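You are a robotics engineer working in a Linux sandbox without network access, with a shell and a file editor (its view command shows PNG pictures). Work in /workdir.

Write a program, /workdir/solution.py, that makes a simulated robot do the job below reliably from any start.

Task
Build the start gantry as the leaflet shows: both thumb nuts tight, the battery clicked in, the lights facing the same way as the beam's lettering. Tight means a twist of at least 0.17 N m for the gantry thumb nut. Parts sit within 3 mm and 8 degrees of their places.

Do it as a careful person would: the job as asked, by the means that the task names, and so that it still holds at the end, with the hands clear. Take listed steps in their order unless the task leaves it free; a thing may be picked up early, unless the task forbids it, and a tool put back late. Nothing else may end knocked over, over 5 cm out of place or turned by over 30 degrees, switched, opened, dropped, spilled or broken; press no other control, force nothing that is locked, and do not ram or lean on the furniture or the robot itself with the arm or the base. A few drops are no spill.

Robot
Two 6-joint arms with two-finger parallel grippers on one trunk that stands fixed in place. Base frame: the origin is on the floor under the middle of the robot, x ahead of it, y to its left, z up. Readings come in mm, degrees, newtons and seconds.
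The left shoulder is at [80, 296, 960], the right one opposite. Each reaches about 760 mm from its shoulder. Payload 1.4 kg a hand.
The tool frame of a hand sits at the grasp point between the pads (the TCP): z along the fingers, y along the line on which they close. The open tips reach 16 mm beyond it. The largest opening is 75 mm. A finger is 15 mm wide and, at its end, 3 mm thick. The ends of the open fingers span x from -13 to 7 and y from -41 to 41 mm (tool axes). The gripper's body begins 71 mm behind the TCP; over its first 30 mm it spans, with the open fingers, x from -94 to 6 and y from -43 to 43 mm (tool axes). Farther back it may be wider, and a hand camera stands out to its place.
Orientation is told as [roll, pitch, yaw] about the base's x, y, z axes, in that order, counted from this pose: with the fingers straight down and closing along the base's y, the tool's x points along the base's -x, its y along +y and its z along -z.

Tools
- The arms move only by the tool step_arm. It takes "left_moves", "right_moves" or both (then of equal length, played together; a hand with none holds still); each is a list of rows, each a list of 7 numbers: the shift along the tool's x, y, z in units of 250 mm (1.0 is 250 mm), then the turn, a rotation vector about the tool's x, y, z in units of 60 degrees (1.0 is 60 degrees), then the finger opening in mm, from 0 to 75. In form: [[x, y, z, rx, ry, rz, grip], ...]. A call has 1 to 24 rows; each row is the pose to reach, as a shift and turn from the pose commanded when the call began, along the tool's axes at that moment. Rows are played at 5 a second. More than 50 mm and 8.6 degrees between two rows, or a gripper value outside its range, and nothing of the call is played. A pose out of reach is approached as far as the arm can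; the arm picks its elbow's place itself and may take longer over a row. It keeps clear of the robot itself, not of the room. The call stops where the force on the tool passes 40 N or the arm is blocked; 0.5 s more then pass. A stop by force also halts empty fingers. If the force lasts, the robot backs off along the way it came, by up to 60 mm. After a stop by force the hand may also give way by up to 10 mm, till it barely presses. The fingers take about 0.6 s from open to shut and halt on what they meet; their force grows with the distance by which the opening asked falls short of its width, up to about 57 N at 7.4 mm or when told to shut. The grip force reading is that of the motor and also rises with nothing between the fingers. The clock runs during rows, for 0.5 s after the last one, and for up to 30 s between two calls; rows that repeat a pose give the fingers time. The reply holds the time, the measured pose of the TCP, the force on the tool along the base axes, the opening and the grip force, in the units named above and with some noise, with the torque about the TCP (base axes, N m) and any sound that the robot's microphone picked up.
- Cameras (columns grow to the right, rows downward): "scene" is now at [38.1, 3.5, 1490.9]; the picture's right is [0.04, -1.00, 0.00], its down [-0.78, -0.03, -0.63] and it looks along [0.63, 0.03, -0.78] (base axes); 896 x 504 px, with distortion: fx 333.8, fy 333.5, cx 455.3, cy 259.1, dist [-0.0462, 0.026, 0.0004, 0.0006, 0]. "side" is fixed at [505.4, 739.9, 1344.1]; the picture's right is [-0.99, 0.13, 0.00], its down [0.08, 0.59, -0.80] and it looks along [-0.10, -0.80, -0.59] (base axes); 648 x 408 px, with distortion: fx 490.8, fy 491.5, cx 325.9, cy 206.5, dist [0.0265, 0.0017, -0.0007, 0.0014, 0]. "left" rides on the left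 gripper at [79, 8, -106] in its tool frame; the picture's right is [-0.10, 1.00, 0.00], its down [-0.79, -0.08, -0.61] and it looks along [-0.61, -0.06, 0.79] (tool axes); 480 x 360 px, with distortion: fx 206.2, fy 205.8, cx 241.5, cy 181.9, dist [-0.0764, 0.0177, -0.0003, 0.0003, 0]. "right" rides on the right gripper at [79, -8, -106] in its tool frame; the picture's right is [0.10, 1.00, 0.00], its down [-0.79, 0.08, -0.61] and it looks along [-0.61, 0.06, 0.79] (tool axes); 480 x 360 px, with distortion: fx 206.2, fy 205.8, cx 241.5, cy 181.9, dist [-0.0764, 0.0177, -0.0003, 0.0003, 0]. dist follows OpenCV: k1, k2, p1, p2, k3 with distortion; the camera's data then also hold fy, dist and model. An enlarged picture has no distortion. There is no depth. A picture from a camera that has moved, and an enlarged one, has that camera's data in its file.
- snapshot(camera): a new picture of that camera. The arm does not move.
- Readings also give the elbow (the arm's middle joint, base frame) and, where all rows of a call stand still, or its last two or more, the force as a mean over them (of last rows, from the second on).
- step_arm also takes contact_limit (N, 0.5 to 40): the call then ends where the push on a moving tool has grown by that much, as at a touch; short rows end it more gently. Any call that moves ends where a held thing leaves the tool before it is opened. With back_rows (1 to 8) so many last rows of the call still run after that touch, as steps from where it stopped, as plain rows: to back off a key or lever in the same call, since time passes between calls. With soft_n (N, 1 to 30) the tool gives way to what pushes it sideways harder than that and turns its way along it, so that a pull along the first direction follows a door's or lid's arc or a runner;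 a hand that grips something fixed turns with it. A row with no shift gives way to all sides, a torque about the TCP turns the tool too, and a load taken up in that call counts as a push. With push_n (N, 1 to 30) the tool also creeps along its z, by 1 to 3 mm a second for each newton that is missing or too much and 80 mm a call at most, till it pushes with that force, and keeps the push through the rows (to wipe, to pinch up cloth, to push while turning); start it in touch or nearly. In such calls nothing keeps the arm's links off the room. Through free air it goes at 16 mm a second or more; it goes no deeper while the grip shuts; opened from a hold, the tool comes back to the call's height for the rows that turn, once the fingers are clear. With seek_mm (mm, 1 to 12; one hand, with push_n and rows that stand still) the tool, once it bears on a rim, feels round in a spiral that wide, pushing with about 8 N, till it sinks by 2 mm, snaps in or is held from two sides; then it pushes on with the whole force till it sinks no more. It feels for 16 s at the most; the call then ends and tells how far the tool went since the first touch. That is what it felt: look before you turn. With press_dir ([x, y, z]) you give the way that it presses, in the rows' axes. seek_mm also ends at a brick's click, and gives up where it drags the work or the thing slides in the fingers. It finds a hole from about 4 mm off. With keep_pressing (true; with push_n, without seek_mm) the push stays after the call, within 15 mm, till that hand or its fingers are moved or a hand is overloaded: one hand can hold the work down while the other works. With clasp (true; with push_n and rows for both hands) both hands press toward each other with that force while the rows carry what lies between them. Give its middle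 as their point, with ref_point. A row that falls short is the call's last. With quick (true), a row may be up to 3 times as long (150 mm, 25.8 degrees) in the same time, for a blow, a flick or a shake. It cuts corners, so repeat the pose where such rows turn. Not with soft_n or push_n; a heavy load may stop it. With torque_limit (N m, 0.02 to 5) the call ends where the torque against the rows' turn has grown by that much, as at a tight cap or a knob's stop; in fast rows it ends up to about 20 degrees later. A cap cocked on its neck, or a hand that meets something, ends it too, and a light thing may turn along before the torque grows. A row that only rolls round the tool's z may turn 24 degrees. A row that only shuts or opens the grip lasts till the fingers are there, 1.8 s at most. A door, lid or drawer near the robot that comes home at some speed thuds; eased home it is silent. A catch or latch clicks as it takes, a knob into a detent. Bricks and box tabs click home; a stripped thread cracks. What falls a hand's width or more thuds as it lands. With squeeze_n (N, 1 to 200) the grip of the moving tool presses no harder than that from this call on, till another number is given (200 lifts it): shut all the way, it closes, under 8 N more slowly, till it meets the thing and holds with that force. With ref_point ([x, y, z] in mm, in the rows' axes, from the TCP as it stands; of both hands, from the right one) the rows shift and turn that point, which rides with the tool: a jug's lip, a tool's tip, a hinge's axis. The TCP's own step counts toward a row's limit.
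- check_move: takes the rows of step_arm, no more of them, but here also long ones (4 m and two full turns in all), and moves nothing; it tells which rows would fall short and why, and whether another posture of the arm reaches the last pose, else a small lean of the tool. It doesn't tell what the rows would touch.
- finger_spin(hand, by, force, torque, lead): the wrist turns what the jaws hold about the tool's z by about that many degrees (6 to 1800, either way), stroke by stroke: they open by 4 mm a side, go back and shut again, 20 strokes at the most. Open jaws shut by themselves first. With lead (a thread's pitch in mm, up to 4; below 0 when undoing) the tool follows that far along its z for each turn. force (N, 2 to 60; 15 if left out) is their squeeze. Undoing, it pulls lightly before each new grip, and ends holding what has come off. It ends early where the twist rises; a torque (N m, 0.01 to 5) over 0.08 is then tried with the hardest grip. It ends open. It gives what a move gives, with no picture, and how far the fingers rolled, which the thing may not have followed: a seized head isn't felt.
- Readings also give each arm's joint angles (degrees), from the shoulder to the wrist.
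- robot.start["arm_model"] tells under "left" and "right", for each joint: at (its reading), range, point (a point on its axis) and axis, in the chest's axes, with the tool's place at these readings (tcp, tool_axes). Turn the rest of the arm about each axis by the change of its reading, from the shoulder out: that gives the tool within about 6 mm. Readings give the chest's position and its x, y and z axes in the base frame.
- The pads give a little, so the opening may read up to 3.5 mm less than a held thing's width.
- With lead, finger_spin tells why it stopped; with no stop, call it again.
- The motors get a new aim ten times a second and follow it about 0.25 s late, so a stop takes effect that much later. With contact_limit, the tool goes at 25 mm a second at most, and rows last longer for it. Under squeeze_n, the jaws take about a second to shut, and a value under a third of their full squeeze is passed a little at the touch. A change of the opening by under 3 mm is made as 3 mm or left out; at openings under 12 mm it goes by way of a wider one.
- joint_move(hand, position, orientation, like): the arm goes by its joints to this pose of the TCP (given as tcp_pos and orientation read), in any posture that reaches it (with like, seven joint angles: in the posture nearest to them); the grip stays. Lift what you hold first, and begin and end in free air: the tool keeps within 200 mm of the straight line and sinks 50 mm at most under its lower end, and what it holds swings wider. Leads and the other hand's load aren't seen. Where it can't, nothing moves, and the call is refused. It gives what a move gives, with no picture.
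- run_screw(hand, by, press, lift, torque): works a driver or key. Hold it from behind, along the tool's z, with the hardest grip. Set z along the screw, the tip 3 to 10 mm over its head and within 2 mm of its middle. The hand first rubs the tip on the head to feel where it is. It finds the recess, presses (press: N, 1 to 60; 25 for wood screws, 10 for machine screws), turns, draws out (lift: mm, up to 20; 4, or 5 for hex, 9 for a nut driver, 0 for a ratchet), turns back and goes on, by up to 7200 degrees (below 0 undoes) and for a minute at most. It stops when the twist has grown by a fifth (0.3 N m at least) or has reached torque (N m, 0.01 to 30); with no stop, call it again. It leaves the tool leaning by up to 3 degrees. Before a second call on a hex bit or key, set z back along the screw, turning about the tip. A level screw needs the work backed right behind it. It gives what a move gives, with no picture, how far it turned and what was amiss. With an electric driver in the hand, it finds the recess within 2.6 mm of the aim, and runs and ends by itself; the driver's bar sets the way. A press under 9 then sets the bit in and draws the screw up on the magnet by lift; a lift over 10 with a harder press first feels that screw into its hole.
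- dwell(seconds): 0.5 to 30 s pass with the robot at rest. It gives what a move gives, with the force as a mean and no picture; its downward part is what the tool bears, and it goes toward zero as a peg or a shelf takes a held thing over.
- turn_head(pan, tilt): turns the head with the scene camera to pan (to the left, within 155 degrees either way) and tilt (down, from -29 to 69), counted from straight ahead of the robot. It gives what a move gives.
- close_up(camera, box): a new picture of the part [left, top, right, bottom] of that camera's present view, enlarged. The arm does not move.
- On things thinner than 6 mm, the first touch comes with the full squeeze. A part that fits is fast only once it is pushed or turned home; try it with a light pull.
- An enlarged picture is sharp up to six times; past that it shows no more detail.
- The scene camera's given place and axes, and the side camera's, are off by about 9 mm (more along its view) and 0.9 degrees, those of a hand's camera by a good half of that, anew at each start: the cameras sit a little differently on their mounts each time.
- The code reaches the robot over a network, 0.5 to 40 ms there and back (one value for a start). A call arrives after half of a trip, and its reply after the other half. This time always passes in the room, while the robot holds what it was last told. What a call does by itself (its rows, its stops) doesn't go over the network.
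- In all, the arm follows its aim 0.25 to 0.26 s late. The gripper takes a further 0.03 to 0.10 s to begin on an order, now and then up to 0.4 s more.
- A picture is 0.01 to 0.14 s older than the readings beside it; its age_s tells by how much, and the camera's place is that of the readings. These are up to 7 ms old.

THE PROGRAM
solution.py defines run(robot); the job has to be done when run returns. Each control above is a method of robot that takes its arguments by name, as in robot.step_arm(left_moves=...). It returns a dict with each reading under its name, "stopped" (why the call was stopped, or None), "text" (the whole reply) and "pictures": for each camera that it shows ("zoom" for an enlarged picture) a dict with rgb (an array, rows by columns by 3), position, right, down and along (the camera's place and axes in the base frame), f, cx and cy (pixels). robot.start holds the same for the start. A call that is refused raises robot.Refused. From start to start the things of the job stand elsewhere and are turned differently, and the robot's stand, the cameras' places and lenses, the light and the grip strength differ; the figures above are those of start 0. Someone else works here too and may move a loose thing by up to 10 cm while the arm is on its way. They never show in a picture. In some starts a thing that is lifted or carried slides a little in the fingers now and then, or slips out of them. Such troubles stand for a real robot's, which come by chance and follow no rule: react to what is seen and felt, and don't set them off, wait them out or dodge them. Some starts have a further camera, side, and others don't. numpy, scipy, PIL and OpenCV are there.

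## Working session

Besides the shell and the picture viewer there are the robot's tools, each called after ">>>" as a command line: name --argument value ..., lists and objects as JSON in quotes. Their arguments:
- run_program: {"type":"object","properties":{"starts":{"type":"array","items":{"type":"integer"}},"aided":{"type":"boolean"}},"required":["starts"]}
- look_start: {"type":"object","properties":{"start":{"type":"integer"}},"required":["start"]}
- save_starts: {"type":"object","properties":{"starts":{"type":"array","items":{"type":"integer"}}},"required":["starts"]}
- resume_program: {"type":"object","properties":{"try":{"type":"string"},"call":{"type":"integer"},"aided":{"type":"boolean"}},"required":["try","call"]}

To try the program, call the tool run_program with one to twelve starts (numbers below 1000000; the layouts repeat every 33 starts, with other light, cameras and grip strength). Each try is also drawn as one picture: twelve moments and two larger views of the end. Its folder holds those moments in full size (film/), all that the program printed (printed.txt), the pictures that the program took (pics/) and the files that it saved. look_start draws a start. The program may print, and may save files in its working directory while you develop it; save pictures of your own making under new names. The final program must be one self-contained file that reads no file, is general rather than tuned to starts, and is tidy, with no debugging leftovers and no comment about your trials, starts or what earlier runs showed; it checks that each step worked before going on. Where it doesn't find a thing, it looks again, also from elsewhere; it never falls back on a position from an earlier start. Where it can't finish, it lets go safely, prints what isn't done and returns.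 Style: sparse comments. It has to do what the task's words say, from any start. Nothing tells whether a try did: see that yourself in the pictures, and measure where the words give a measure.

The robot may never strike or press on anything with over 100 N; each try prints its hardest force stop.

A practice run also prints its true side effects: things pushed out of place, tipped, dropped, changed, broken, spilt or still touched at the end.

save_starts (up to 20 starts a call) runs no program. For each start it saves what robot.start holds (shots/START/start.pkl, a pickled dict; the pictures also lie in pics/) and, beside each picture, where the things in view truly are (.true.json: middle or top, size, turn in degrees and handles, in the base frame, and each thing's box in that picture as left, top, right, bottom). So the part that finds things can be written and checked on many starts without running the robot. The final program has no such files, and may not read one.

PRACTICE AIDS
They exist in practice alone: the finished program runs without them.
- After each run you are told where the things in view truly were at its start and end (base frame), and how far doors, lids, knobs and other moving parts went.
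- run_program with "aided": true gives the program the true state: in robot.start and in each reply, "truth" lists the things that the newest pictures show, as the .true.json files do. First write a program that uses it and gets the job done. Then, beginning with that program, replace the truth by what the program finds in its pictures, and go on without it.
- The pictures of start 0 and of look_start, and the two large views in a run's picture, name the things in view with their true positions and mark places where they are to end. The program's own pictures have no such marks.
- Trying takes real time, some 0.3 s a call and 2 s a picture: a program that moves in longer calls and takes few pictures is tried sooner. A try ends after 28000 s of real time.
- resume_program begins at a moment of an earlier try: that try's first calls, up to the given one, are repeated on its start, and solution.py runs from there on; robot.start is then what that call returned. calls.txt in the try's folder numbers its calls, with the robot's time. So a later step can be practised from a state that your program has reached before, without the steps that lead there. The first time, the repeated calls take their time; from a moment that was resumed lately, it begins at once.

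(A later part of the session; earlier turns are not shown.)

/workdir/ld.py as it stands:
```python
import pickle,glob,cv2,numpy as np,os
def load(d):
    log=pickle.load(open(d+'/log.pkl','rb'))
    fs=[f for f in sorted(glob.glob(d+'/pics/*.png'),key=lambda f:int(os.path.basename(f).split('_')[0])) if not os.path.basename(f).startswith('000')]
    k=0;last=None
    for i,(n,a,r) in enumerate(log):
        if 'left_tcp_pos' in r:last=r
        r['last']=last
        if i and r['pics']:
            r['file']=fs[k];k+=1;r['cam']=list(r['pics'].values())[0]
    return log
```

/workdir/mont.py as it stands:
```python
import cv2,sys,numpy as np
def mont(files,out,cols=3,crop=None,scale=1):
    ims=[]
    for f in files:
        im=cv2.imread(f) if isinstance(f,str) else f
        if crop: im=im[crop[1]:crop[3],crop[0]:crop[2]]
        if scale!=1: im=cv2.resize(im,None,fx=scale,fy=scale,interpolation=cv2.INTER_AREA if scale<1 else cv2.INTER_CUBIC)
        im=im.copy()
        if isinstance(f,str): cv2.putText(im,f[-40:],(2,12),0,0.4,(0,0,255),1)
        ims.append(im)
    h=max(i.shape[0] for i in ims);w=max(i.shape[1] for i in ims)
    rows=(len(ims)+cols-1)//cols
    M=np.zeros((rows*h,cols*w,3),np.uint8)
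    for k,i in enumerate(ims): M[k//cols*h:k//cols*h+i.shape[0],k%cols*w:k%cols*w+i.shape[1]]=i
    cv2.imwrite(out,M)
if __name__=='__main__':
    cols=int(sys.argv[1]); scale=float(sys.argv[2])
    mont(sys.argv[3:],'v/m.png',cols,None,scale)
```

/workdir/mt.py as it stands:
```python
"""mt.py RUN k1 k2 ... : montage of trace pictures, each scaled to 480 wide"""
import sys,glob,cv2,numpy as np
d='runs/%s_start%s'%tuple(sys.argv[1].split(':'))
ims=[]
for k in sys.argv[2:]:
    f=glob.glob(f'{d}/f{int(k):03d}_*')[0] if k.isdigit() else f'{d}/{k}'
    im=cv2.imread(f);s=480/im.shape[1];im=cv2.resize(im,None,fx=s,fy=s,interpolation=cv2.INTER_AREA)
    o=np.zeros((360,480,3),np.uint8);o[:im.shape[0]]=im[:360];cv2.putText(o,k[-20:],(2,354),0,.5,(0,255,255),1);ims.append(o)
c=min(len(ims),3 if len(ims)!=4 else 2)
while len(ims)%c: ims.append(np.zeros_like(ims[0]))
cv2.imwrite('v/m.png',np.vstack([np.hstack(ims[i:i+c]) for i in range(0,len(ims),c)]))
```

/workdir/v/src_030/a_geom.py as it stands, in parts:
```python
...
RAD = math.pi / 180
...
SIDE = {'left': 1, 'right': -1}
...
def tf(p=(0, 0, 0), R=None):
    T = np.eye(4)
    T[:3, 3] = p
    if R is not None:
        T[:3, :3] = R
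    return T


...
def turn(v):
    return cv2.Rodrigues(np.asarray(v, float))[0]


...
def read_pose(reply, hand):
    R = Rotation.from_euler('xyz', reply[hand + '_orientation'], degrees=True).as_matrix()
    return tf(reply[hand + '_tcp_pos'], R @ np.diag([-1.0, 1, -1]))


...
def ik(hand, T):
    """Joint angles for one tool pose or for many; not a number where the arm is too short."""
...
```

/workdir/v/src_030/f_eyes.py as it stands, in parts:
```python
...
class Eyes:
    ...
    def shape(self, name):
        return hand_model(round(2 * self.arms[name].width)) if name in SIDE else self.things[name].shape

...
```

```bash
cd /workdir && cat src/e_arm.py; cat t34.py
```

```text
# ---------------------------------------------------------------- moving the arms

# By joint, backward and forward: how far it trails its command, and the least one-row pulse that moves it.
TRAIL = np.array([[0.35, 1.3, 1.25, 0.95, 0.9, 0.9], [0.35, 1.3, 0.8, 0.9, 0.9, 0.9]]) * RAD
PULSE = np.array([[1.2, 2.05, 1.9, 1.0, 1.25, 1.15], [1.2, 1.55, 1.5, 1.0, 1.25, 1.15]]) * RAD
PULSE_GAIN = np.array([0.2, 0.57, 0.63, 0.29, 0.36, 0.33])
PULSE_NOISE = np.array([0.12, 0.06, 0.07, 0.04, 0.04, 0.04]) * RAD
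STIFFNESS = np.array([80, 80, 80, 10, 10, 10.0])
JOINTS = np.arange(6)
CHOICES = np.array(list(itertools.product((0, 1), repeat=6))[1:32], bool)  # the first joint is too jerky to pulse


class Trouble(Exception):
    """A step went wrong."""


class Changed(Trouble):
    """Things are not as they were planned for."""


class Stopped(Trouble):
    """The robot ended a move early."""


def play(orders, **options):
    """Plays commanded joint angles, one a row, on one arm or on both; each comes with the way in which it ends."""
    poses = {arm: [arm.aim] for arm in orders}
    for row in zip(*(fk(arm.hand, np.array(commands)) for arm, (commands, _) in orders.items())):
        gaps = [gap(T, poses[arm][-1]) for arm, T in zip(orders, row)]
        n = max(math.ceil(max(np.linalg.norm(d[:3]) / 48, np.linalg.norm(d[3:]) / (8.3 * RAD), 1)) for d in gaps)
        for arm, d in zip(orders, gaps):
            poses[arm] += [nudged(poses[arm][-1], d * (k + 1) / n) for k in range(n)]
    count = len(poses[arm])
    for first in range(1, count, 24):
        for arm in orders:
            steps = inv(arm.aim) @ np.array(poses[arm][first:first + 24])
            options[arm.hand + '_moves'] = np.array([[*(T[:3, 3] / 250), *(rotvec(T) / (60 * RAD)), arm.grip]
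                                                     for T in steps]).tolist()
        try:
            reply = arm.robot.step_arm(**options)
        except arm.robot.Refused as refusal:
            raise Trouble(f'a move was refused: {refusal}') from None
        stopped = reply['stopped'] or ('out of reach' in reply['text'] and 'a move fell short')
        for arm, (_, way) in orders.items():
            arm.aim = poses[arm][first:first + 24][-1]
            arm.take(reply, way if first + 24 >= count and not stopped else None)
        if stopped:
            for arm in orders:
                arm.aim = read_pose(reply, arm.hand)
                arm.regain()
            raise Stopped(stopped)


class Arm:
    """Moves one arm in its true joint angles, allowing for friction."""

    def __init__(self, robot, belief, hand):
        self.robot, self.belief, self.hand = robot, belief, hand
        self.aim = read_pose(robot.start, hand)
        self.grip = min(75.0, robot.start[hand + '_width'])
        self.trail, self.pulse, self.heard = TRAIL.copy(), PULSE.copy(), ''
        self.take(robot.start)

    def take(self, reply, last_way=None):
        self.reply, self.width = reply, reply[self.hand + '_width']
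        self.heard += str(reply.get('heard', ''))
        self.belief.moved(self.hand, read_joints(reply, self.hand), last_way)

    @property
    def q(self):
        return self.belief.joints(self.hand)

    @property
    def read(self):
        return self.belief.read[self.hand]

    @property
    def pose(self):
        return self.belief.pose(self.hand)

    def solve(self, T):
        return ik(self.hand, inv(self.belief.local['robot']) @ T)

    def send(self, commands, last_way=None, **options):
        play({self: (commands, last_way)}, **options)

    def regain(self):
        """Sets the commanded pose to the measured one: rows are relative, so their sum drifts from it."""
        position, orientation, like = (list(self.reply[self.hand + key])
                                       for key in ('_tcp_pos', '_orientation', '_joint angles'))
        try:
            reply = self.robot.joint_move(hand=self.hand, position=position, orientation=orientation, like=like)
        except self.robot.Refused:
            return
        self.aim = read_pose(self.reply, self.hand)
        self.take(reply)

    def fingers(self, width, **options):
        rows = 2 + round(abs(width - self.width) / 30)
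        self.grip = float(width)
        self.send([self.read] * rows, **options)

    def commands(self, path, force=0.0):
        """Commands that lead the joints through these angles, and then let the push go; also the last way taken.

        On the way the tool bears up, or below 0 down, with that force."""
        commands, here, way = [], self.q, np.zeros(6)
        for q in path:
            way = np.where(way * (q - here) > 0, way + q - here, q - here)
            sense = np.clip(way / (0.25 * RAD), -1, 1)
            wanted = q - self.belief.misreading(self.hand, q, sense)
            if force:
                wanted += jacobian(self.hand, q)[2] * force / 1000 / STIFFNESS
            commands.append(wanted + sense * self.trail[(sense > 0).astype(int), JOINTS])
            here = q
        return commands + commands[-1:] * 2 + [wanted], way

    def follow(self, corners, speed=45.0, **options):
        """Goes through these joint angles at about `speed` mm a row."""
        path = [self.q]
        for q in corners:
            d = gap(fk(self.hand, q), fk(self.hand, path[-1]))
            n = max(np.linalg.norm(d[:3]), 6 * np.linalg.norm(d[3:]) / RAD, 5 * abs(q - path[-1]).max() / RAD, 1) / speed
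            path += list(np.linspace(path[-1], q, math.ceil(n) + 1)[1:])
        commands, way = self.commands(path[1:])
        self.send(commands, way, **options)
        late = np.clip((commands[-1] - self.read) * np.sign(way), -0.5 * RAD, 0.5 * RAD)
        self.trail[(way > 0).astype(int), JOINTS] += 0.15 * late * (abs(way) > 3 * RAD)
        self.trail = np.clip(self.trail, 0.4 * TRAIL, 1.8 * TRAIL)

    def path(self, poses):
        path = self.solve(np.array(poses))
        if room(path).min() < -3:
            raise Trouble(f"a pose is out of the {self.hand} arm's reach")
        return path

    def line(self, *poses, speed=15.0, **options):
        """Takes the tool straight from pose to pose."""
        steps = [self.pose]
        for T in poses:
            start, d = steps[-1], gap(T, steps[-1])
            n = math.ceil(max(np.linalg.norm(d[:3]), 3 * np.linalg.norm(d[3:]) / RAD, 1) / speed)
            steps += [nudged(start, d * (k + 1) / n) for k in range(n)]
        self.follow(self.path(steps[1:]), **options)

    def settle(self, T, point=(0, 0, 0), across=0.8, up=1.2, tilt=1.5, yaw=1.5, tries=6, way=EZ):
        """Edges up to a pose by short pulses, which move the joints by less than they would slip.

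        The tolerances hold at a point of the tool, and `up` along that way. Returns whether it was there already."""
        scale = np.diag(1 / np.array([across, across, up, tilt * RAD, tilt * RAD, yaw * RAD]))
        scale[:2, 2] = -way[:2] / way[2] / across
        for k in range(tries):
            miss = scale @ np.r_[apply(T, point) - apply(self.pose, point), gap(T, self.pose)[3:]]
            if abs(miss).max() < 1:
                return k == 0
            J = scale @ jacobian(self.hand, self.q, apply(self.pose, point))
            effect, plans = np.linalg.norm(J, axis=0), []
            for used in CHOICES:
                step = np.zeros(6)
                A = J[:, used]
                step[used] = np.linalg.solve(A.T @ A + np.diag((0.2 * effect[used]) ** 2), A.T @ miss)
                noise = effect * (PULSE_NOISE + 0.2 * abs(step)) * used
                plans.append((((J @ step - miss) ** 2).sum() + (noise ** 2).sum(), step))
            step = min(plans, key=lambda plan: plan[0])[1]
            if abs(step).max() > 1.2 * RAD:
                self.line(T)
            else:
                self.tap(step)
        return False

    def tap(self, step):
        start, forward = self.read, (step > 0).astype(int)
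        while True:
            push = np.sign(step) * (self.pulse[forward, JOINTS] + abs(step) / PULSE_GAIN)
            d = gap(fk(self.hand, start + push), self.aim)
            if abs(step).max() < 0.05 * RAD or (np.linalg.norm(d[:3]) < 46 and np.linalg.norm(d[3:]) < 8 * RAD):
                break
            step = step * 0.85
        self.send([start + push, start + step])
        short = np.clip((abs(step) - (self.read - start) * np.sign(step)) / PULSE_GAIN, -0.6 * RAD, 0.6 * RAD)
        self.pulse[forward, JOINTS] += 0.45 * short * (step != 0)
        self.pulse = np.clip(self.pulse, 0.5 * PULSE, 2 * PULSE)

    def arc(self, point):
        """The way along which the shoulder alone moves a point of the tool, for each millimetre of height."""
        way = jacobian(self.hand, self.q, apply(self.pose, point))[:3, 1]
        return way / way[2]

    def sink(self, depth, point=(0, 0, 0)):
        """Lowers a point of the tool softly, by the shoulder alone. Returns how far it sank."""
        before = apply(self.pose, point)
        step = np.zeros(6)
        step[1] = -depth / jacobian(self.hand, self.q, before)[2, 1]
        lead = np.sign(step) * self.trail[int(depth > 0)]
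        self.send([self.read + lead + step * k for k in (0.3, 0.65, 1, 1)])
        return before[2] - apply(self.pose, point)[2]

    def strain(self, force, point=(0, 0, 0), torque=(0, 0, 0)):
        """How far the commands must lead the joints for a point of the tool to push so, in N and N m."""
        J = jacobian(self.hand, self.q, apply(self.pose, point))
        return J.T @ np.r_[np.asarray(force) / 1000, torque] / STIFFNESS

    def press(self, force, point=(0, 0, 0)):
        start, lead = self.read, self.strain(-force * EZ, point)
        self.send([start + lead * k for k in (0.3, 0.6, 1, 1)])

    def twist(self, torque, force):
        """Turns the tool clockwise with that torque beyond the wrist's friction. Returns how far it gave, in degrees."""
        start, before = self.read, self.pose
        angle = torque / STIFFNESS[5] + self.trail[1, 5]
        lead = self.solve(nudged(before, np.r_[0, 0, 0, 0, 0, -angle])) - self.q + self.strain(-force * EZ)
        self.send([start + lead] * 3)
        return -gap(self.pose, before)[5] / RAD

    def relax(self):
        self.send([self.read] * 2)

    def wiggle(self, point, radius, force):
        """Rubs a point of the tool round a widening circle, with a light push down."""
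        J = jacobian(self.hand, self.q, apply(self.pose, point))[:2, 3:5]
        start, push = self.read, self.strain(-force * EZ, point)
        push[1] = max(push[1], self.pulse[1, 1] + 0.3 * RAD)
        rows = []
        for a in np.linspace(0, 6 * math.pi, 19):
            step = np.zeros(6)
            reach = self.trail[1, 3:5] + radius * (0.4 + 0.1 * a / math.pi) / np.maximum(np.linalg.norm(J, axis=0), 120)
            step[3:] = np.r_[reach * (math.cos(a), math.sin(a)), 2 * RAD * math.sin(1.5 * a)]
            rows.append(start + push + step)
        self.send(rows + [start + push] * 2)
from dev import *
import sys
d,a,b,h=sys.argv[1],int(sys.argv[2]),int(sys.argv[3]),sys.argv[4]
l=pickle.load(open(f'runs/{d}/log.pkl','rb'))
aim={x:read_pose(l[0][2],x) for x in SIDE};last=l[0][2]
for i,(n,k,r) in enumerate(l[1:],1):
    if n=='joint_move' and 'refused' not in r: aim[k['hand']]=read_pose({k['hand']+'_tcp_pos':k['position'],k['hand']+'_orientation':k['orientation']},k['hand'])
    if n=='step_arm' and 'refused' not in r:
      for x in SIDE:
        if x+'_moves' in k:
            R=np.array(k[x+'_moves']);P=[aim[x]@tf(y[:3]*250,turn(y[3:6]*60*RAD)) for y in R]
            if x==h and a<=i<=b:
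                q0=read_joints(last,h);q1=read_joints(r,h);Q=ik(h,np.array(P))-q0
                big=Q[abs(Q).argmax(0),JOINTS]
                f=lambda v:' '.join(f'{u:5.1f}' for u in v)
                print(i,len(R),'peak',f(big/RAD),'| end',f(Q[-1]/RAD),'| got',f((q1-q0)/RAD),'| z',r[h+'_tcp_pos'][2],'F',f(r[h+'_contact_force']))
            aim[x]=read_pose(r,x) if r['stopped'] else P[-1]
    if 'left_tcp_pos' in r: last=r
    if i==b: print(read_joints(last,h)/RAD,read_joints(last,OTHER[h])/RAD,last[h+'_tcp_pos'],last[OTHER[h]+'_tcp_pos'])
```

```bash
cd /workdir && cat > t52.py <<'E'
from dev import *
import sys
d,a,b,h=sys.argv[1],int(sys.argv[2]),int(sys.argv[3]),sys.argv[4]
l=pickle.load(open(f'runs/{d}/log.pkl','rb'))
aim={x:read_pose(l[0][2],x) for x in SIDE}
for i,(n,k,r) in enumerate(l[1:],1):
    if n=='joint_move' and 'refused' not in r: aim[k['hand']]=read_pose({k['hand']+'_tcp_pos':k['position'],k['hand']+'_orientation':k['orientation']},k['hand'])
    if n=='step_arm' and 'refused' not in r:
      for x in SIDE:
        if x+'_moves' in k:
            R=np.array(k[x+'_moves']);P=[aim[x]@tf(y[:3]*250,turn(y[3:6]*60*RAD)) for y in R]
            if x==h and a<=i<=b:
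                print(i,r['t'],r['text'][-150:].replace('\n',' '))
                for T in P: print('   ',T[:3,3].round(),(ik(h,T)/RAD).round())
            aim[x]=read_pose(r,x) if r['stopped'] else P[-1]
E
python3 t52.py 030_start49 120 125 left; python3 mt.py 030:49 film/08_167s.png film/09_187s.png 51 53; python3 -c "
import cv2,numpy as np
a=[cv2.imread('/workdir/runs/030_start49/film/'+f) for f in ('07_141s.png','08_167s.png','09_187s.png')]
print(a[0].shape)
h,w=a[0].shape[:2]
cv2.imwrite('/workdir/v/m.png',np.hstack([cv2.resize(x[int(.15*h):int(.8*h),int(.22*w):int(.55*w)],None,fx=2,fy=2) for x in a]))"
```

```text
120 159.6 's z of: [120.0, -110.0] chest position: [0.1, 0.0, 959.9] chest axes: [[1.0, 0.0, 0.0], [0.0, 1.0, 0.0], [0.0, 0.0, 1.0]] head pan, tilt: [0.0, 55.9]
    [580.  80. 762.] [-24.  60. -22.  21.   3.  -3.]
    [580.  80. 762.] [-24.  60. -22.  21.   3.  -3.]
    [580.  80. 762.] [-24.  60. -22.  21.   3.  -3.]
    [580.  80. 762.] [-24.  60. -22.  21.   3.  -3.]
121 161.3 's z of: [120.0, -110.0] chest position: [0.1, 0.0, 959.9] chest axes: [[1.0, 0.0, 0.0], [0.0, 1.0, 0.0], [0.0, 0.0, 1.0]] head pan, tilt: [0.0, 55.9]
    [587.  77. 791.] [-24.  57. -23.  23.   3.  -3.]
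    [587.  77. 800.] [-24.  56. -24.  25.   3.  -3.]
    [587.  77. 810.] [-24.  55. -24.  26.   3.  -3.]
    [587.  77. 810.] [-24.  55. -24.  26.   3.  -3.]
    [587.  77. 810.] [-24.  55. -24.  26.   3.  -3.]
    [580.  80. 791.] [-24.  57. -23.  25.   3.  -3.]
123 167.0 's z of: [110.0, -130.0] chest position: [0.1, 0.0, 959.9] chest axes: [[1.0, 0.0, 0.0], [0.0, 1.0, 0.0], [0.0, 0.0, 1.0]] head pan, tilt: [0.0, 55.9]
    [580.  72. 797.] [-25.  55. -21.  23.   5.  -8.]
    [579.  68. 801.] [-25.  54. -20.  22.   6. -12.]
    [570.  66. 835.] [-25.  49. -19.  25.   3.  -5.]
    [567.  66. 871.] [-25.  44. -17.  26.   1.   0.]
    [563.  67. 907.] [-25.  40. -16.  27.  -1.   6.]
    [557.  68. 941.] [-25.  35. -15.  29.  -2.  11.]
    [548.  71. 975.] [-25.  30. -13.  30.  -4.  16.]
    [ 538.   74. 1008.] [-25.  25. -12.  31.  -5.  21.]
    [546.  72. 983.] [-25.  28. -12.  29.  -6.  22.]
    [553.  71. 958.] [-25.  31. -12.  27.  -7.  23.]
    [557.  68. 926.] [-24.  35. -11.  25. -10.  26.]
    [558.  64. 895.] [-24.  39. -11.  23. -12.  29.]
    [572.  62. 928.] [-24.  37. -14.  23. -10.  26.]
    [586.  59. 960.] [-24.  36. -17.  23.  -9.  23.]
    [600.  55. 995.] [-23.  35. -21.  22.  -8.  19.]
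    [ 612.   52. 1027.] [-23.  35. -25.  22.  -8.  15.]
    [ 622.   50. 1061.] [-23.  35. -29.  21.  -7.  12.]
    [ 630.   50. 1095.] [-22.  35. -33.  21.  -7.   8.]
    [ 627.   58. 1055.] [-22.  36. -30.  22.  -8.   9.]
    [ 624.   66. 1015.] [-21.  39. -29.  24.  -9.  10.]
    [622.  86. 985.] [-19.  40. -27.  26. -10.  11.]
    [617. 105. 957.] [-17.  41. -25.  27. -11.  11.]
    [610. 125. 930.] [-15.  42. -23.  29. -12.  11.]
    [600. 144. 905.] [-13.  43. -21.  30. -13.  11.]
124 171.9 l's z of: [30.0, -210.0] chest position: [0.1, 0.0, 959.9] chest axes: [[1.0, 0.0, 0.0], [0.0, 1.0, 0.0], [0.0, 0.0, 1.0]] head pan, tilt: [0.0, 55.9]
    [585. 126. 883.] [-17.  44. -20.  31.  -8.   6.]
    [570. 115. 862.] [-19.  46. -20.  33.  -5.   4.]
    [555. 105. 842.] [-21.  47. -19.  34.  -2.   2.]
    [539.  97. 824.] [-23.  49. -19.  35.   0.  -0.]
    [550. 107. 847.] [-21.  46. -17.  33.  -3.   3.]
    [560. 117. 870.] [-19.  43. -16.  32.  -6.   6.]
    [565. 137. 891.] [-15.  39. -13.  30. -11.   9.]
    [568. 158. 912.] [-12.  35. -11.  29. -15.  13.]
    [569. 179. 933.] [ -8.  31.  -8.  27. -20.  17.]
    [568. 200. 954.] [ -5.  28.  -5.  26. -24.  20.]
    [550. 214. 931.] [ -4.  26.   1.  25. -25.  27.]
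    [530. 228. 909.] [ -3.  25.   6.  25. -25.  34.]
    [508. 240. 888.] [ -2.  23.  12.  24. -26.  41.]
    [485. 251. 869.] [ -1.  22.  18.  24. -26.  48.]
    [460. 260. 850.] [  1.  21.  24.  23. -27.  55.]
    [434. 268. 833.] [  2.  19.  29.  23. -28.  61.]
    [406. 275. 817.] [  3.  18.  35.  22. -28.  68.]
    [377. 279. 803.] [  4.  16.  41.  21. -29.  75.]
    [347. 282. 790.] [  5.  15.  46.  21. -29.  82.]
    [347. 282. 790.] [  5.  15.  46.  21. -29.  82.]
    [347. 282. 790.] [  5.  15.  46.  21. -29.  82.]
    [345. 282. 786.] [  5.  16.  46.  22. -28.  81.]
(400, 640, 3)
```

View /workdir/v/m.png

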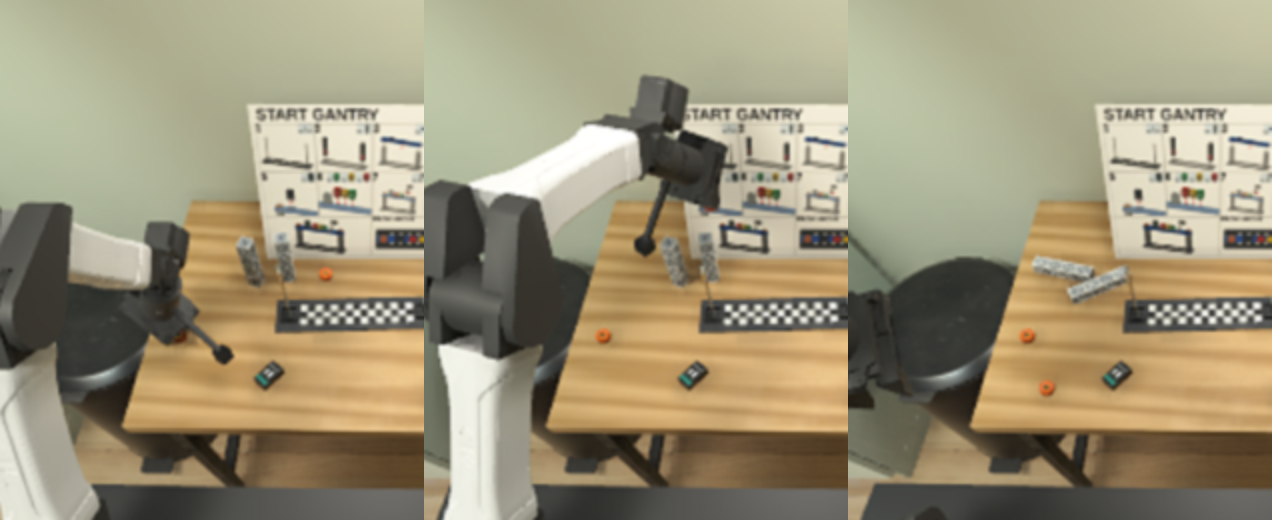

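```bash
cd /workdir && timeout 500 python3 t25.py -v 49 16 65 59 2>&1 | cut -c1-1500
```

```text
49 FAIL no way was found to bring the tower 1 to its place picks 3 cpu 16 ['site [400 -30.] 95 8 from [493 17]', 'site beam [28 26]', 'staging beam b1 later None R 6 to [ 380 -420 740.]', 'nut 2 blocks tower 1: L 7 to [440 340 739]', 'nut 1 blocks tower 1: L 7 to [360 280 739]', 'leaving tower 1 None', 'TROUBLE no way was found to bring the tower 1 to its place']
16 ok picks 13 cpu 11 ['site [350 70.] 85 9 from [494 16.]', 'site beam [31 24 ]', 'staging battery b1 later None L 9 to [400 297 748]', 'tower 1: L 1 t30', 'tower 2: L 1 t38', 'beam: R 2 t15', 'nut 1: L 2 t30', 'screw L 242', 'nut 2: L 2 t30', 'screw R 242', 'battery: L 5 t38 stop [520 240 740.]', 'battery: L 1 t15', 'red: R 1 t30', 'green: R 1 t15', 'yellow: R 2 t38', 'flag: R 7 t15 stop [343 -1 870 ]', 'flag: L 1 t30']
65 FAIL the place for the base is not clear picks 2 cpu 114 ['site [380 30.] 90 13 from [525 145]', 'site beam [48 50]', 'staging beam b1 later None L 6 to [400 340 740.]', 'staging green b1 later None R 5 to [ 538 -380 740 ]', 'leaving flag None', 'TROUBLE the place for the base is not clear', 'site [380 20.] 90 8 from [525 145]', 'site beam [43 45]']
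59 FAIL the battery was not found picks 5 cpu 5 ['site [420 50.] 85 7 from [472 78]', 'site beam [14 23 ]', 'tower 1: L 1 t30', 'tower 2: L 1 t38', 'beam: L 2 t15', 'nut 1: L 2 t30', 'screw L 234', 'nut 2: L 2 t30', 'screw R 242', 'TROUBLE the battery was not found']
```

```bash
cd /workdir && cat src/f_eyes.py
```

```text
# ---------------------------------------------------------------- the things

UPRIGHT, OVER = np.eye(3), rx(math.pi)
FACE_UP, FACE_DOWN, LEFT_DOWN, RIGHT_DOWN = (r(a * RAD) for r, a in ((rx, -90), (rx, 90), (ry, -90), (ry, 90)))
ANY_FACE = [(R, 360) for R in (UPRIGHT, FACE_UP, FACE_DOWN, LEFT_DOWN, RIGHT_DOWN, OVER)]


def spins(n):
    return np.array([tf(R=rz(2 * math.pi * k / n)) for k in range(n)])


class Thing:
    """A shape with what is needed to find it and to handle it.

    Its colour shows along a spine of some girth. `rests` pairs each tilt in which it can lie with the turn that
    repeats it, `tippy` is the cost of putting it down so, and `twins` are the turns that leave it looking the same.
    A pinch is an axis, two corners 1 mm inside the block that the fingers take, and the points to take it at;
    without points it is taken as low as the table allows.
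    """

    def __init__(self, shape, colour, spine, girth, rests, pinches=(), twins=spins(1), tippy=(0,) * 6):
        self.shape, self.colour, self.girth, self.rests = shape, colour, girth, rests
        self.pinches, self.twins, self.tippy = pinches, twins, tippy
        self.spine = np.atleast_2d(np.array(spine, float))


def nearest_twin(thing, T, wanted):
    """The symmetry by which a pose comes nearest to another."""
    return max(thing.twins, key=lambda S: np.trace(wanted[:3, :3].T @ T[:3, :3] @ S[:3, :3]))


def all_things():
    def along(a, b, n=8):
        return np.linspace(a, b, n)

    never = np.inf
    things = {
        'leaflet': Thing(leaflet_shape(), WHITE, along((-210, 0, 0), (210, 0, 0)), 10, [(rz(-110 * RAD), 40)]),
        'base': Thing(base_shape(), CHEQUER, along((-90, 0, 5), (90, 0, 5)), 18, [(UPRIGHT, 180)], twins=spins(2)),
        'beam': Thing(beam_shape(), BLUE, along((-130, 0, 10), (130, 0, 10)), 12, ANY_FACE[:3] + ANY_FACE[5:],
                      [(axis, (-50, -12, 1), (50, 12, 15), [(x, 0, 8)]) for axis, x in ((1, -2), (2, -13))],
                      tippy=(0, 0, 0, never)),
        'rack': Thing(rack_shape(), SHADE, along((-78, 0, 16), (78, 0, 16), 4), 5, [(rz(60 * RAD), 60)], twins=spins(2)),
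        'battery': Thing(battery_shape(), DARK, (0, 0, 23), 12,
                         [(FACE_UP, 360), (LEFT_DOWN, 360), (UPRIGHT, 180), (OVER, 180)],
                         [(axis, (-12, -7.5, 1), (12, 7.5, 45), points) for axis, points in enumerate((
                             [(0, 0, 23), (0, -4, 27), (0, 4, 27), (0, 0, 36)], [(0, 0, 23), (0, 0, 36)],
                             [(0, 0, 23), (0, -4, 23), (0, 4, 23)]))],
                         spins(2), (0, 0.5, 0.2, never)),
        'flag': Thing(flag_shape(), WHITE, (0, 0, 22), 8, ANY_FACE[:4],
                      [(axis, (-8, -8, 13), (8, 8, 33), [(0, 0, 23), (0, 0, 28)] + edge)
                       for axis, edge in enumerate(([(0, y, 30) for y in (-5, -3, 3, 5)], []))],
                      tippy=(never, 0, 0, never))}
    for name, colour in (('red', RED), ('yellow', YELLOW), ('green', GREEN)):
        things[name + ' light'] = Thing(light_shape(colour), colour, (0, 0, 26), 11, ANY_FACE,
                                        [(0, (-11, -9, 13), (11, 9, 39), [(0, 0, 29), (0, 0, 20)]),
                                         (1, (-9, -12, 17), (9, 9, 37), [(0, -1.5, 29)])], tippy=(1, 0, 0.3, 0, 0, 0))
    for number in '12':
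        things['tower ' + number] = Thing(
            tower_shape(), GREY, along((0, 0, 10), (0, 0, 110)), 11, [(UPRIGHT, 90), (LEFT_DOWN, 180)],
            [(1, (-12, -11, 0), (12, 11, 120), [(0, 0, 108), (0, 0, 92), (0, 0, 70)])],
            np.vstack([spins(4), spins(4) @ tf((0, 0, TOWER), OVER)]), (0, never))
    for number in '12':
        things['nut ' + number] = Thing(nut_shape(), ORANGE, (0, 0, 8), 10, [(UPRIGHT, 1), (FACE_UP, 180)],
                                        [(1, (-4, -11.6, 0), (4, 11.6, 12), [])], spins(24), (0, never))
    return things


# ---------------------------------------------------------------- looking

MOUNT = np.array([79.5, 7.75, -106.35])
SCENE = 'scene camera'
SURPRISING = 25
CHEQUER_REPEATS = 14 * np.array([(2, 0, 0), (-2, 0, 0), (1, 1, 0), (1, -1, 0), (-1, 1, 0), (-1, -1, 0)])
hand_model = functools.lru_cache(8)(lambda halves: hand_shape(halves / 2))


class Eyes:
    """Takes pictures, and brings the belief in line with what they show."""

    def __init__(self, robot, belief, arms, things):
        self.robot, self.belief, self.arms, self.things = robot, belief, arms, things
        self.known, self.phantoms, self.wood, self.surprise = [], [], (195, 158, 104), 0.0
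        self.lenses = {name + ' camera': picture for name, picture in robot.start['pictures'].items()}
        for hand in SIDE:
            M = inv(read_pose(robot.start, hand)) @ camera_pose(self.lenses[hand + ' camera'])
            belief.put(hand + ' camera', hand, tf(MOUNT * (1, SIDE[hand], 1), M[:3, :3]), variance((4.5, 3, 5.5), 0.45))

    def face_table(self):
        self.robot.turn_head(pan=0, tilt=56)
        picture = self.robot.snapshot(camera='scene')['pictures']['scene']
        self.belief.put(SCENE, 'robot', camera_pose(picture), variance(8, 0.8))

    def shape(self, name):
        return hand_model(round(2 * self.arms[name].width)) if name in SIDE else self.things[name].shape

    def corners(self, name):
        return apply(self.belief.pose(name), self.shape(name).corners)

    def picture(self, camera, points=None, margin=0.0):
        """An enlarged picture that holds these points and `margin` mm round them; without points, the whole view."""
        lens, C = self.lenses[camera], self.belief.pose(camera)
        size = np.array(lens['rgb'].shape[1::-1])
        low, high = np.zeros(2), size
        if points is not None:
            c = apply(inv(C), np.atleast_2d(points))
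            depth = np.maximum(c[:, 2:], 20)
            xy = c[:, :2] / depth
            r2 = np.minimum((xy ** 2).sum(1, keepdims=True), 2.5)
            k1, k2 = lens.get('dist', (0, 0))[:2]
            uv = xy * (1 + k1 * r2 + k2 * r2 ** 2) * lens['f'] + (lens['cx'], lens['cy'])
            pad = margin * lens['f'] / depth
            low, high = np.clip((uv - pad).min(0), 0, size), np.clip((uv + pad).max(0), 0, size)
        half = size / 2 * np.clip(((high - low) / size).max(), 1 / 6, 1)
        middle = np.clip((low + high) / 2, half, size - half)
        box = [int(v) for v in np.r_[middle - half, middle + half]]
        view = View(self.robot.close_up(camera=camera.split()[0], box=box)['pictures']['zoom'], C, self.wood)
        view.camera, self.wood = camera, view.wood
        return view

    def blockers(self, view, name, centre, reach):
        """What may stand between the camera and a ball."""
        eye, found = view.pose[:3, 3], []
        way, distance = unit(centre - eye), np.linalg.norm(centre - eye)
        for other in self.known + list(SIDE):
            if other == name:
                continue
            parts = [(self.shape(other), self.belief.pose(other))]
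            if other in SIDE and not view.camera.startswith(other):
                parts.append((Balls(other, self.arms[other].q, self.arms[other].width), tf()))
            for shape, T in parts:
                d = apply(T, shape.centre) - eye
                t = np.clip(d @ way, 0, distance)
                if np.linalg.norm(d - t * way) < shape.reach + reach * t / distance:
                    found.append((shape, T))
        return found

    def spread(self, camera, name):
        """By how many millimetres the thing's outline may be off across the view."""
        T, shape = self.belief.pose(name), self.shape(name)
        cov, eye = self.belief.doubt(camera, name), self.belief.pose(camera)[:3, 3]
        worst = 0.0
        for p in apply(T, shape.centre + 0.5 * np.diag(np.ptp(shape.corners, axis=0))) if name not in SIDE else [T[:3, 3]]:
            way = unit(p - eye)
            A = (np.eye(3) - np.outer(way, way)) @ lever(p - T[:3, 3])[:3]
            worst = max(worst, np.linalg.eigvalsh(A @ cov @ A.T)[-1])
        return math.sqrt(worst)

    def measure(self, views, name, more=0.0, start=None):
        """Fits a known thing in the pictures: True if it is there, False if it isn't, None if it is out of sight.

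        `more` asks for so much more of its edges to show."""
        camera, shape, T = views[0].camera, self.shape(name), self.belief.pose(name)
        for view in views:
            view.pose = self.belief.pose(camera)
        blockers = self.blockers(views[0], name, apply(T, shape.centre), shape.reach + 20)
        if probes(views[0], shape, T, blockers, 3)[1].clip(0).sum() < 60:
            return None
        best = track(views, shape, T, self.belief.doubt(camera, name), self.spread(camera, name), blockers, start)
        if best.length < 25:
            return None
        self.trace(views, name, best, blockers)  #D
        (colour,), area = match(views[0], shape, best.pose, blockers=blockers, surround=False)
        least = max(self.least(name) + more, 0.68 * (self.weigh(camera, name, best)[1] > SURPRISING))
        if best.backed + 0.3 * min(colour / (area + 10), 0) < least:
            return False
        self.accept(camera, name, best)
        return True

    @staticmethod
    def least(name):
        """The share of its edges that a thing has to show; the base's chequer shows many in a wrong place too."""
        return {'base': 0.66, 'nut': 0.48, 'battery': 0.48}.get(name.split()[0], 0.54)

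    def pursue(self, views, name, cov, about=(0, 0, 0)):
        """Measures a thing, and where it isn't as believed, allows for a move of that covariance."""
        found = self.measure(views, name)
        if found is False:
            before = self.belief.copy()
            self.belief.loosen(name, cov, about)
            found = self.measure(views, name, 0.03)
            if not found:
                self.belief.restore(before)
        return found

    def gone(self, view, name):
        """Whether a picture shows the thing's place, without the thing."""
        shape, T = self.shape(name), self.belief.pose(name)
        view.pose, centre = self.belief.pose(view.camera), apply(T, shape.centre)
        blockers = self.blockers(view, name, centre, shape.reach + 10)
        uv, area, _ = probes(view, shape, T)
        distance = np.linalg.norm(centre - view.pose[:3, 3])
        if not view.holds(uv, 8).all() or distance > 2.2 * view.f or centre[2] > view.pose[2, 3] - 0.4 * distance:
            return False
        T = slide(view, shape, T, 3 + 3 * self.spread(view.camera, name), blockers)
        (score,), seen = match(view, shape, T, blockers=blockers, surround=False)
        return seen > 0.7 * area.clip(0).sum() and score < -0.3 * seen

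    def weigh(self, camera, name, seen):
        """The noise of a sighting, and by how many variances it is off the belief."""
        noise = np.linalg.inv(seen.information + np.linalg.inv(variance(1e3, 1e3))) + variance(0.1, 0.06)
        if name != 'table':
            shape = self.shape(name)
            sight = apply(seen.pose, shape.centre) - self.belief.pose(camera)[:3, 3]
            noise[:3, :3] += np.outer(sight, sight) * (3.5 * shape.rough ** 2 / shape.reach) ** 2
        off = gap(seen.pose, self.belief.pose(name))
        return noise, off @ np.linalg.solve(self.belief.doubt(camera, name) + noise, off)

    def accept(self, camera, name, seen):
        C = self.belief.pose(camera)
        noise, self.surprise = self.weigh(camera, name, seen)
        if self.surprise > SURPRISING:
            noise = noise + self.belief.excuse(camera, name, gap(seen.pose, self.belief.pose(name)))
        self.belief.observe(camera, name, inv(C) @ seen.pose, np.linalg.inv(axes(C).T @ noise @ axes(C)))

    def check_fingers(self, hand):
        view = self.picture(hand + ' camera', [apply(self.belief.pose(hand), (0, y, z))
                                               for y in (-40, 40) for z in (-40, 16)], 10)
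        return self.measure([view], hand)

    def overview(self):
        return self.picture(SCENE, [(x, y, TABLE) for x in (170, 850) for y in (-620, 560)])

    def find_table(self, view):
        """Finds the table by its far edge and right end, and the leaflet by the notch that it makes in that edge."""
        grid = np.stack(np.meshgrid(np.arange(200, 1000, 4.0), np.arange(-800, 600, 4.0)), -1)
        uv = view.project(lifted(grid.reshape(-1, 2), TABLE))[0].reshape(grid.shape)
        wood = cv2.morphologyEx((sample(view.colour(WOOD), uv) * view.holds(uv) > 0.5).astype(np.uint8),
                                cv2.MORPH_OPEN, np.ones((5, 5)))
        labels = cv2.connectedComponents(wood)[1]
        top = labels == np.bincount(labels[labels > 0], minlength=2)[1:].argmax() + 1
        if top.sum() < 4000:
            raise Trouble('the table was not seen')
        edge = np.array([row[on][-1] for row, on in zip(grid, top) if on.any()])
        R = max((rz(a * RAD)[:2, :2] for a in np.arange(-15, 15.1, 0.5)),
                key=lambda R: np.exp(-abs(edge @ R[:, 0] - np.percentile(edge @ R[:, 0], 88)) / 5).sum())
        corner = R @ (np.percentile(edge @ R[:, 0], 88), np.percentile(grid[top] @ R[:, 1], 0.3))
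        T = tf(np.r_[corner, TABLE], rz(heading(R)))
        seen = fit([view], table_shape(), T, np.linalg.inv(variance((15, 15, 4), (0.4, 0.4, 2))), (), 16)
        self.trace([view], 'table', seen, ())  #D
        self.belief.put('table', None, T, variance((40, 40, 0.1), (0.01, 0.01, 10)))
        self.accept(SCENE, 'table', seen._replace(information=np.linalg.inv(variance((4, 4, 8), (2, 2, 0.5)))))
        depth, along = ((edge - corner) @ R).T
        notch = (depth < -70) & (depth > -300) & (along > 60) & (along < TABLE_WIDTH - 60)
        if notch.sum() > 40:
            self.find(view, 'leaflet', [np.r_[np.median(edge[notch], axis=0), TABLE]])

    def on_table(self, points, margin):
        x, y, _ = apply(inv(self.belief.pose('table')), points).T
        return (x < -margin) & (x > margin - TABLE_DEPTH) & (y > margin) & (y < TABLE_WIDTH - margin)

    def suspects(self, view, name, count):
        """The spots on the table where a picture shows the thing's colour, and no known thing accounts for it."""
        thing, free = self.things[name], np.ones(view.size[::-1], np.float32)
        for other in self.known:
            for block, half in self.shape(other).blocks if other != name else ():
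                uv, depth = view.project(apply(self.belief.pose(other) @ block, (half + 1.5) * CUBE))
                if depth.min() > 20:
                    cv2.fillConvexPoly(free, cv2.convexHull(uv.astype(np.int32)), 0.4 * (other[:-1] == name[:-1]))
        heat = view.colour(thing.colour) * free
        heat = view.blurred(heat, 0.6 * thing.girth) - 1.5 * view.blurred(heat, 2.2 * thing.girth)
        heat *= np.minimum(4 * view.blurred(view.colour(WOOD), 3 * thing.girth), 1)
        for hand, arm in self.arms.items():
            P, radii = arm_balls(hand, arm.q, arm.width)
            radii = radii + 3 + 2 * math.sqrt(np.trace(self.belief.doubt(view.camera, hand)[:3, :3]) / 3)
            for (u, v), depth, radius in zip(*view.project(P), radii):
                if depth > 2 * radius + 20:
                    cv2.circle(heat, (int(u), int(v)), int(radius * view.f / depth), 0, -1)
        step = min(8, thing.girth)
        grid = lifted(np.stack(np.meshgrid(np.arange(150, 900, step), np.arange(-650, 620, step)), -1).reshape(-1, 2), 0)
        grid = grid[self.on_table(grid, 0)]
        reach = np.linalg.norm(thing.spine[-1] - thing.spine[0]) / 2
        best, spots = np.zeros(len(grid)), grid.copy()
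        for R, period in thing.rests[:2 if thing.colour == GREY else 1]:
            level = reach > 0 and abs((R @ unit(thing.spine[-1] - thing.spine[0]))[2]) < 0.5
            span = min(period, 180) * RAD
            for yaw in np.linspace(0, span, math.ceil(span * reach / thing.girth * 1.5) if level else 1, endpoint=False):
                spine = apply(resting(thing.shape, rz(yaw) @ R, (0, 0)), thing.spine)
                uv = view.project((grid[:, None] + spine).reshape(-1, 3))[0].reshape(len(grid), -1, 2)
                score = np.sqrt((sample(heat, uv.swapaxes(0, 1)).T * view.holds(uv)).clip(0)).mean(1) ** 2
                spots[score > best] = grid[score > best] + spine.mean(0)
                best = np.maximum(best, score)
        for other in self.known:
            if other != name and other[:-1] == name[:-1]:
                best[np.linalg.norm((spots - self.corners(other).mean(0))[:, :2], axis=1) < 24] = 0
        for other, point in self.phantoms:
            if other[:-1] == name[:-1] and view.camera == SCENE:
                best[np.linalg.norm((spots - point)[:, :2], axis=1) < 20] *= 0.1
        found = []
        while len(found) < count and best.max() > 0.03:
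            found.append(spots[best.argmax()].copy())
            best[np.linalg.norm((spots - found[-1])[:, :2], axis=1) < 30 + 0.4 * reach] = 0
        return found

    def identify(self, view, name, point, span, believed=None):
        """The best fit of a thing that rests on the table near a point; its usual and its believed pose count more."""
        thing = self.things[name]
        blockers = self.blockers(view, name, point, thing.shape.reach + span)
        starts = guesses(view, thing.shape, thing.rests, thing.spine.mean(0), point, span, blockers, min(8, 2 * len(thing.rests)))
        tried = [self.examine(view, name, T, span, blockers) for T in starts + [believed] * (believed is not None)]

        def merit(f):
            usual = ((f.pose @ thing.twins)[:, 2, :3] @ thing.rests[0][0][2]).max() > 0.9
            return f.score + (usual + 1.6 * (believed is not None and f is tried[-1])) * (4 + 0.05 * f.length)

        if thing.colour == CHEQUER:
            best = max(tried, key=merit).pose
            tried = [self.examine(view, name, best @ tf(shift), 20, blockers) for shift in CHEQUER_REPEATS] + tried
        best = max(tried, key=merit)
        self.trace([view], name, best, blockers, tried)  #D
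        return best

    def examine(self, view, name, T, span, blockers):
        shape = self.shape(name)
        T = slide(view, shape, T, span / 5, blockers, level=True)
        prior = np.linalg.inv(variance((10, 10, 1.2 if shape.reach < 100 else 8), (1, 1, 12)))
        return fit([view], shape, T, prior, blockers, 1.5 + shape.reach / 60)

    def find(self, view, name, points=None):
        """Searches a picture for a thing that rests on the table, and looks closer at what may be it."""
        thing, found = self.things[name], []
        view.pose = self.belief.pose(view.camera)
        span = 12 + 0.2 * thing.shape.reach
        for point in points or self.suspects(view, name, 4):
            close = self.picture(view.camera, point, span + (1.1 if len(thing.spine) > 1 else 1.5) * thing.shape.reach)
            found.append(self.identify(close, name, point, span))
            if found[-1].backed > 0.7 and found[-1].coloured > 0.3 and found[-1].length > 60:
                break
        found = [f for f in found if f.backed > max(self.least(name), 0.55) and f.coloured > 0 and f.length > 55
                 and self.on_table(apply(f.pose, thing.shape.centre), 0)]
        if found:
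            seen = max(found, key=lambda f: f.score)
            if name in self.belief.local:
                seen = seen._replace(pose=seen.pose @ nearest_twin(thing, seen.pose, self.belief.pose(name)))
            self.lay(view.camera, name, seen)
        return bool(found)

    def lay(self, camera, name, seen):
        """Starts afresh with a thing that was seen resting on the table."""
        self.belief.put(name, None, seen.pose, np.zeros((6, 6)))
        self.lay_as_is(name, 40, 30)
        self.accept(camera, name, seen)
        if name not in self.known:
            self.known.append(name)

    def lay_as_is(self, name, shift=3, yaw=5):
        shape, T = self.shape(name), self.belief.pose(name)
        R = max((R for R, _ in self.things[name].rests), key=lambda R: max(R[2] @ (T @ S)[2, :3] for S in self.things[name].twins))
        T = T @ max(self.things[name].twins[::-1], key=lambda S: round(R[2] @ (T @ S)[2, :3], 3) + 1e-4 * np.trace(S))
        self.belief.put(name, None, resting(shape, rz(heading(T[:3, :3] @ R.T)) @ R, apply(T, shape.centre)), np.zeros((6, 6)))
        lying = R[2, 2] < 0.9
        self.belief.loosen(name, variance((shift, shift, 0.3 + 0.3 * lying), (0.2 + lying, 0.2 + lying, yaw)), shape.centre)

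    def trace(self, *a): pass  #D
```

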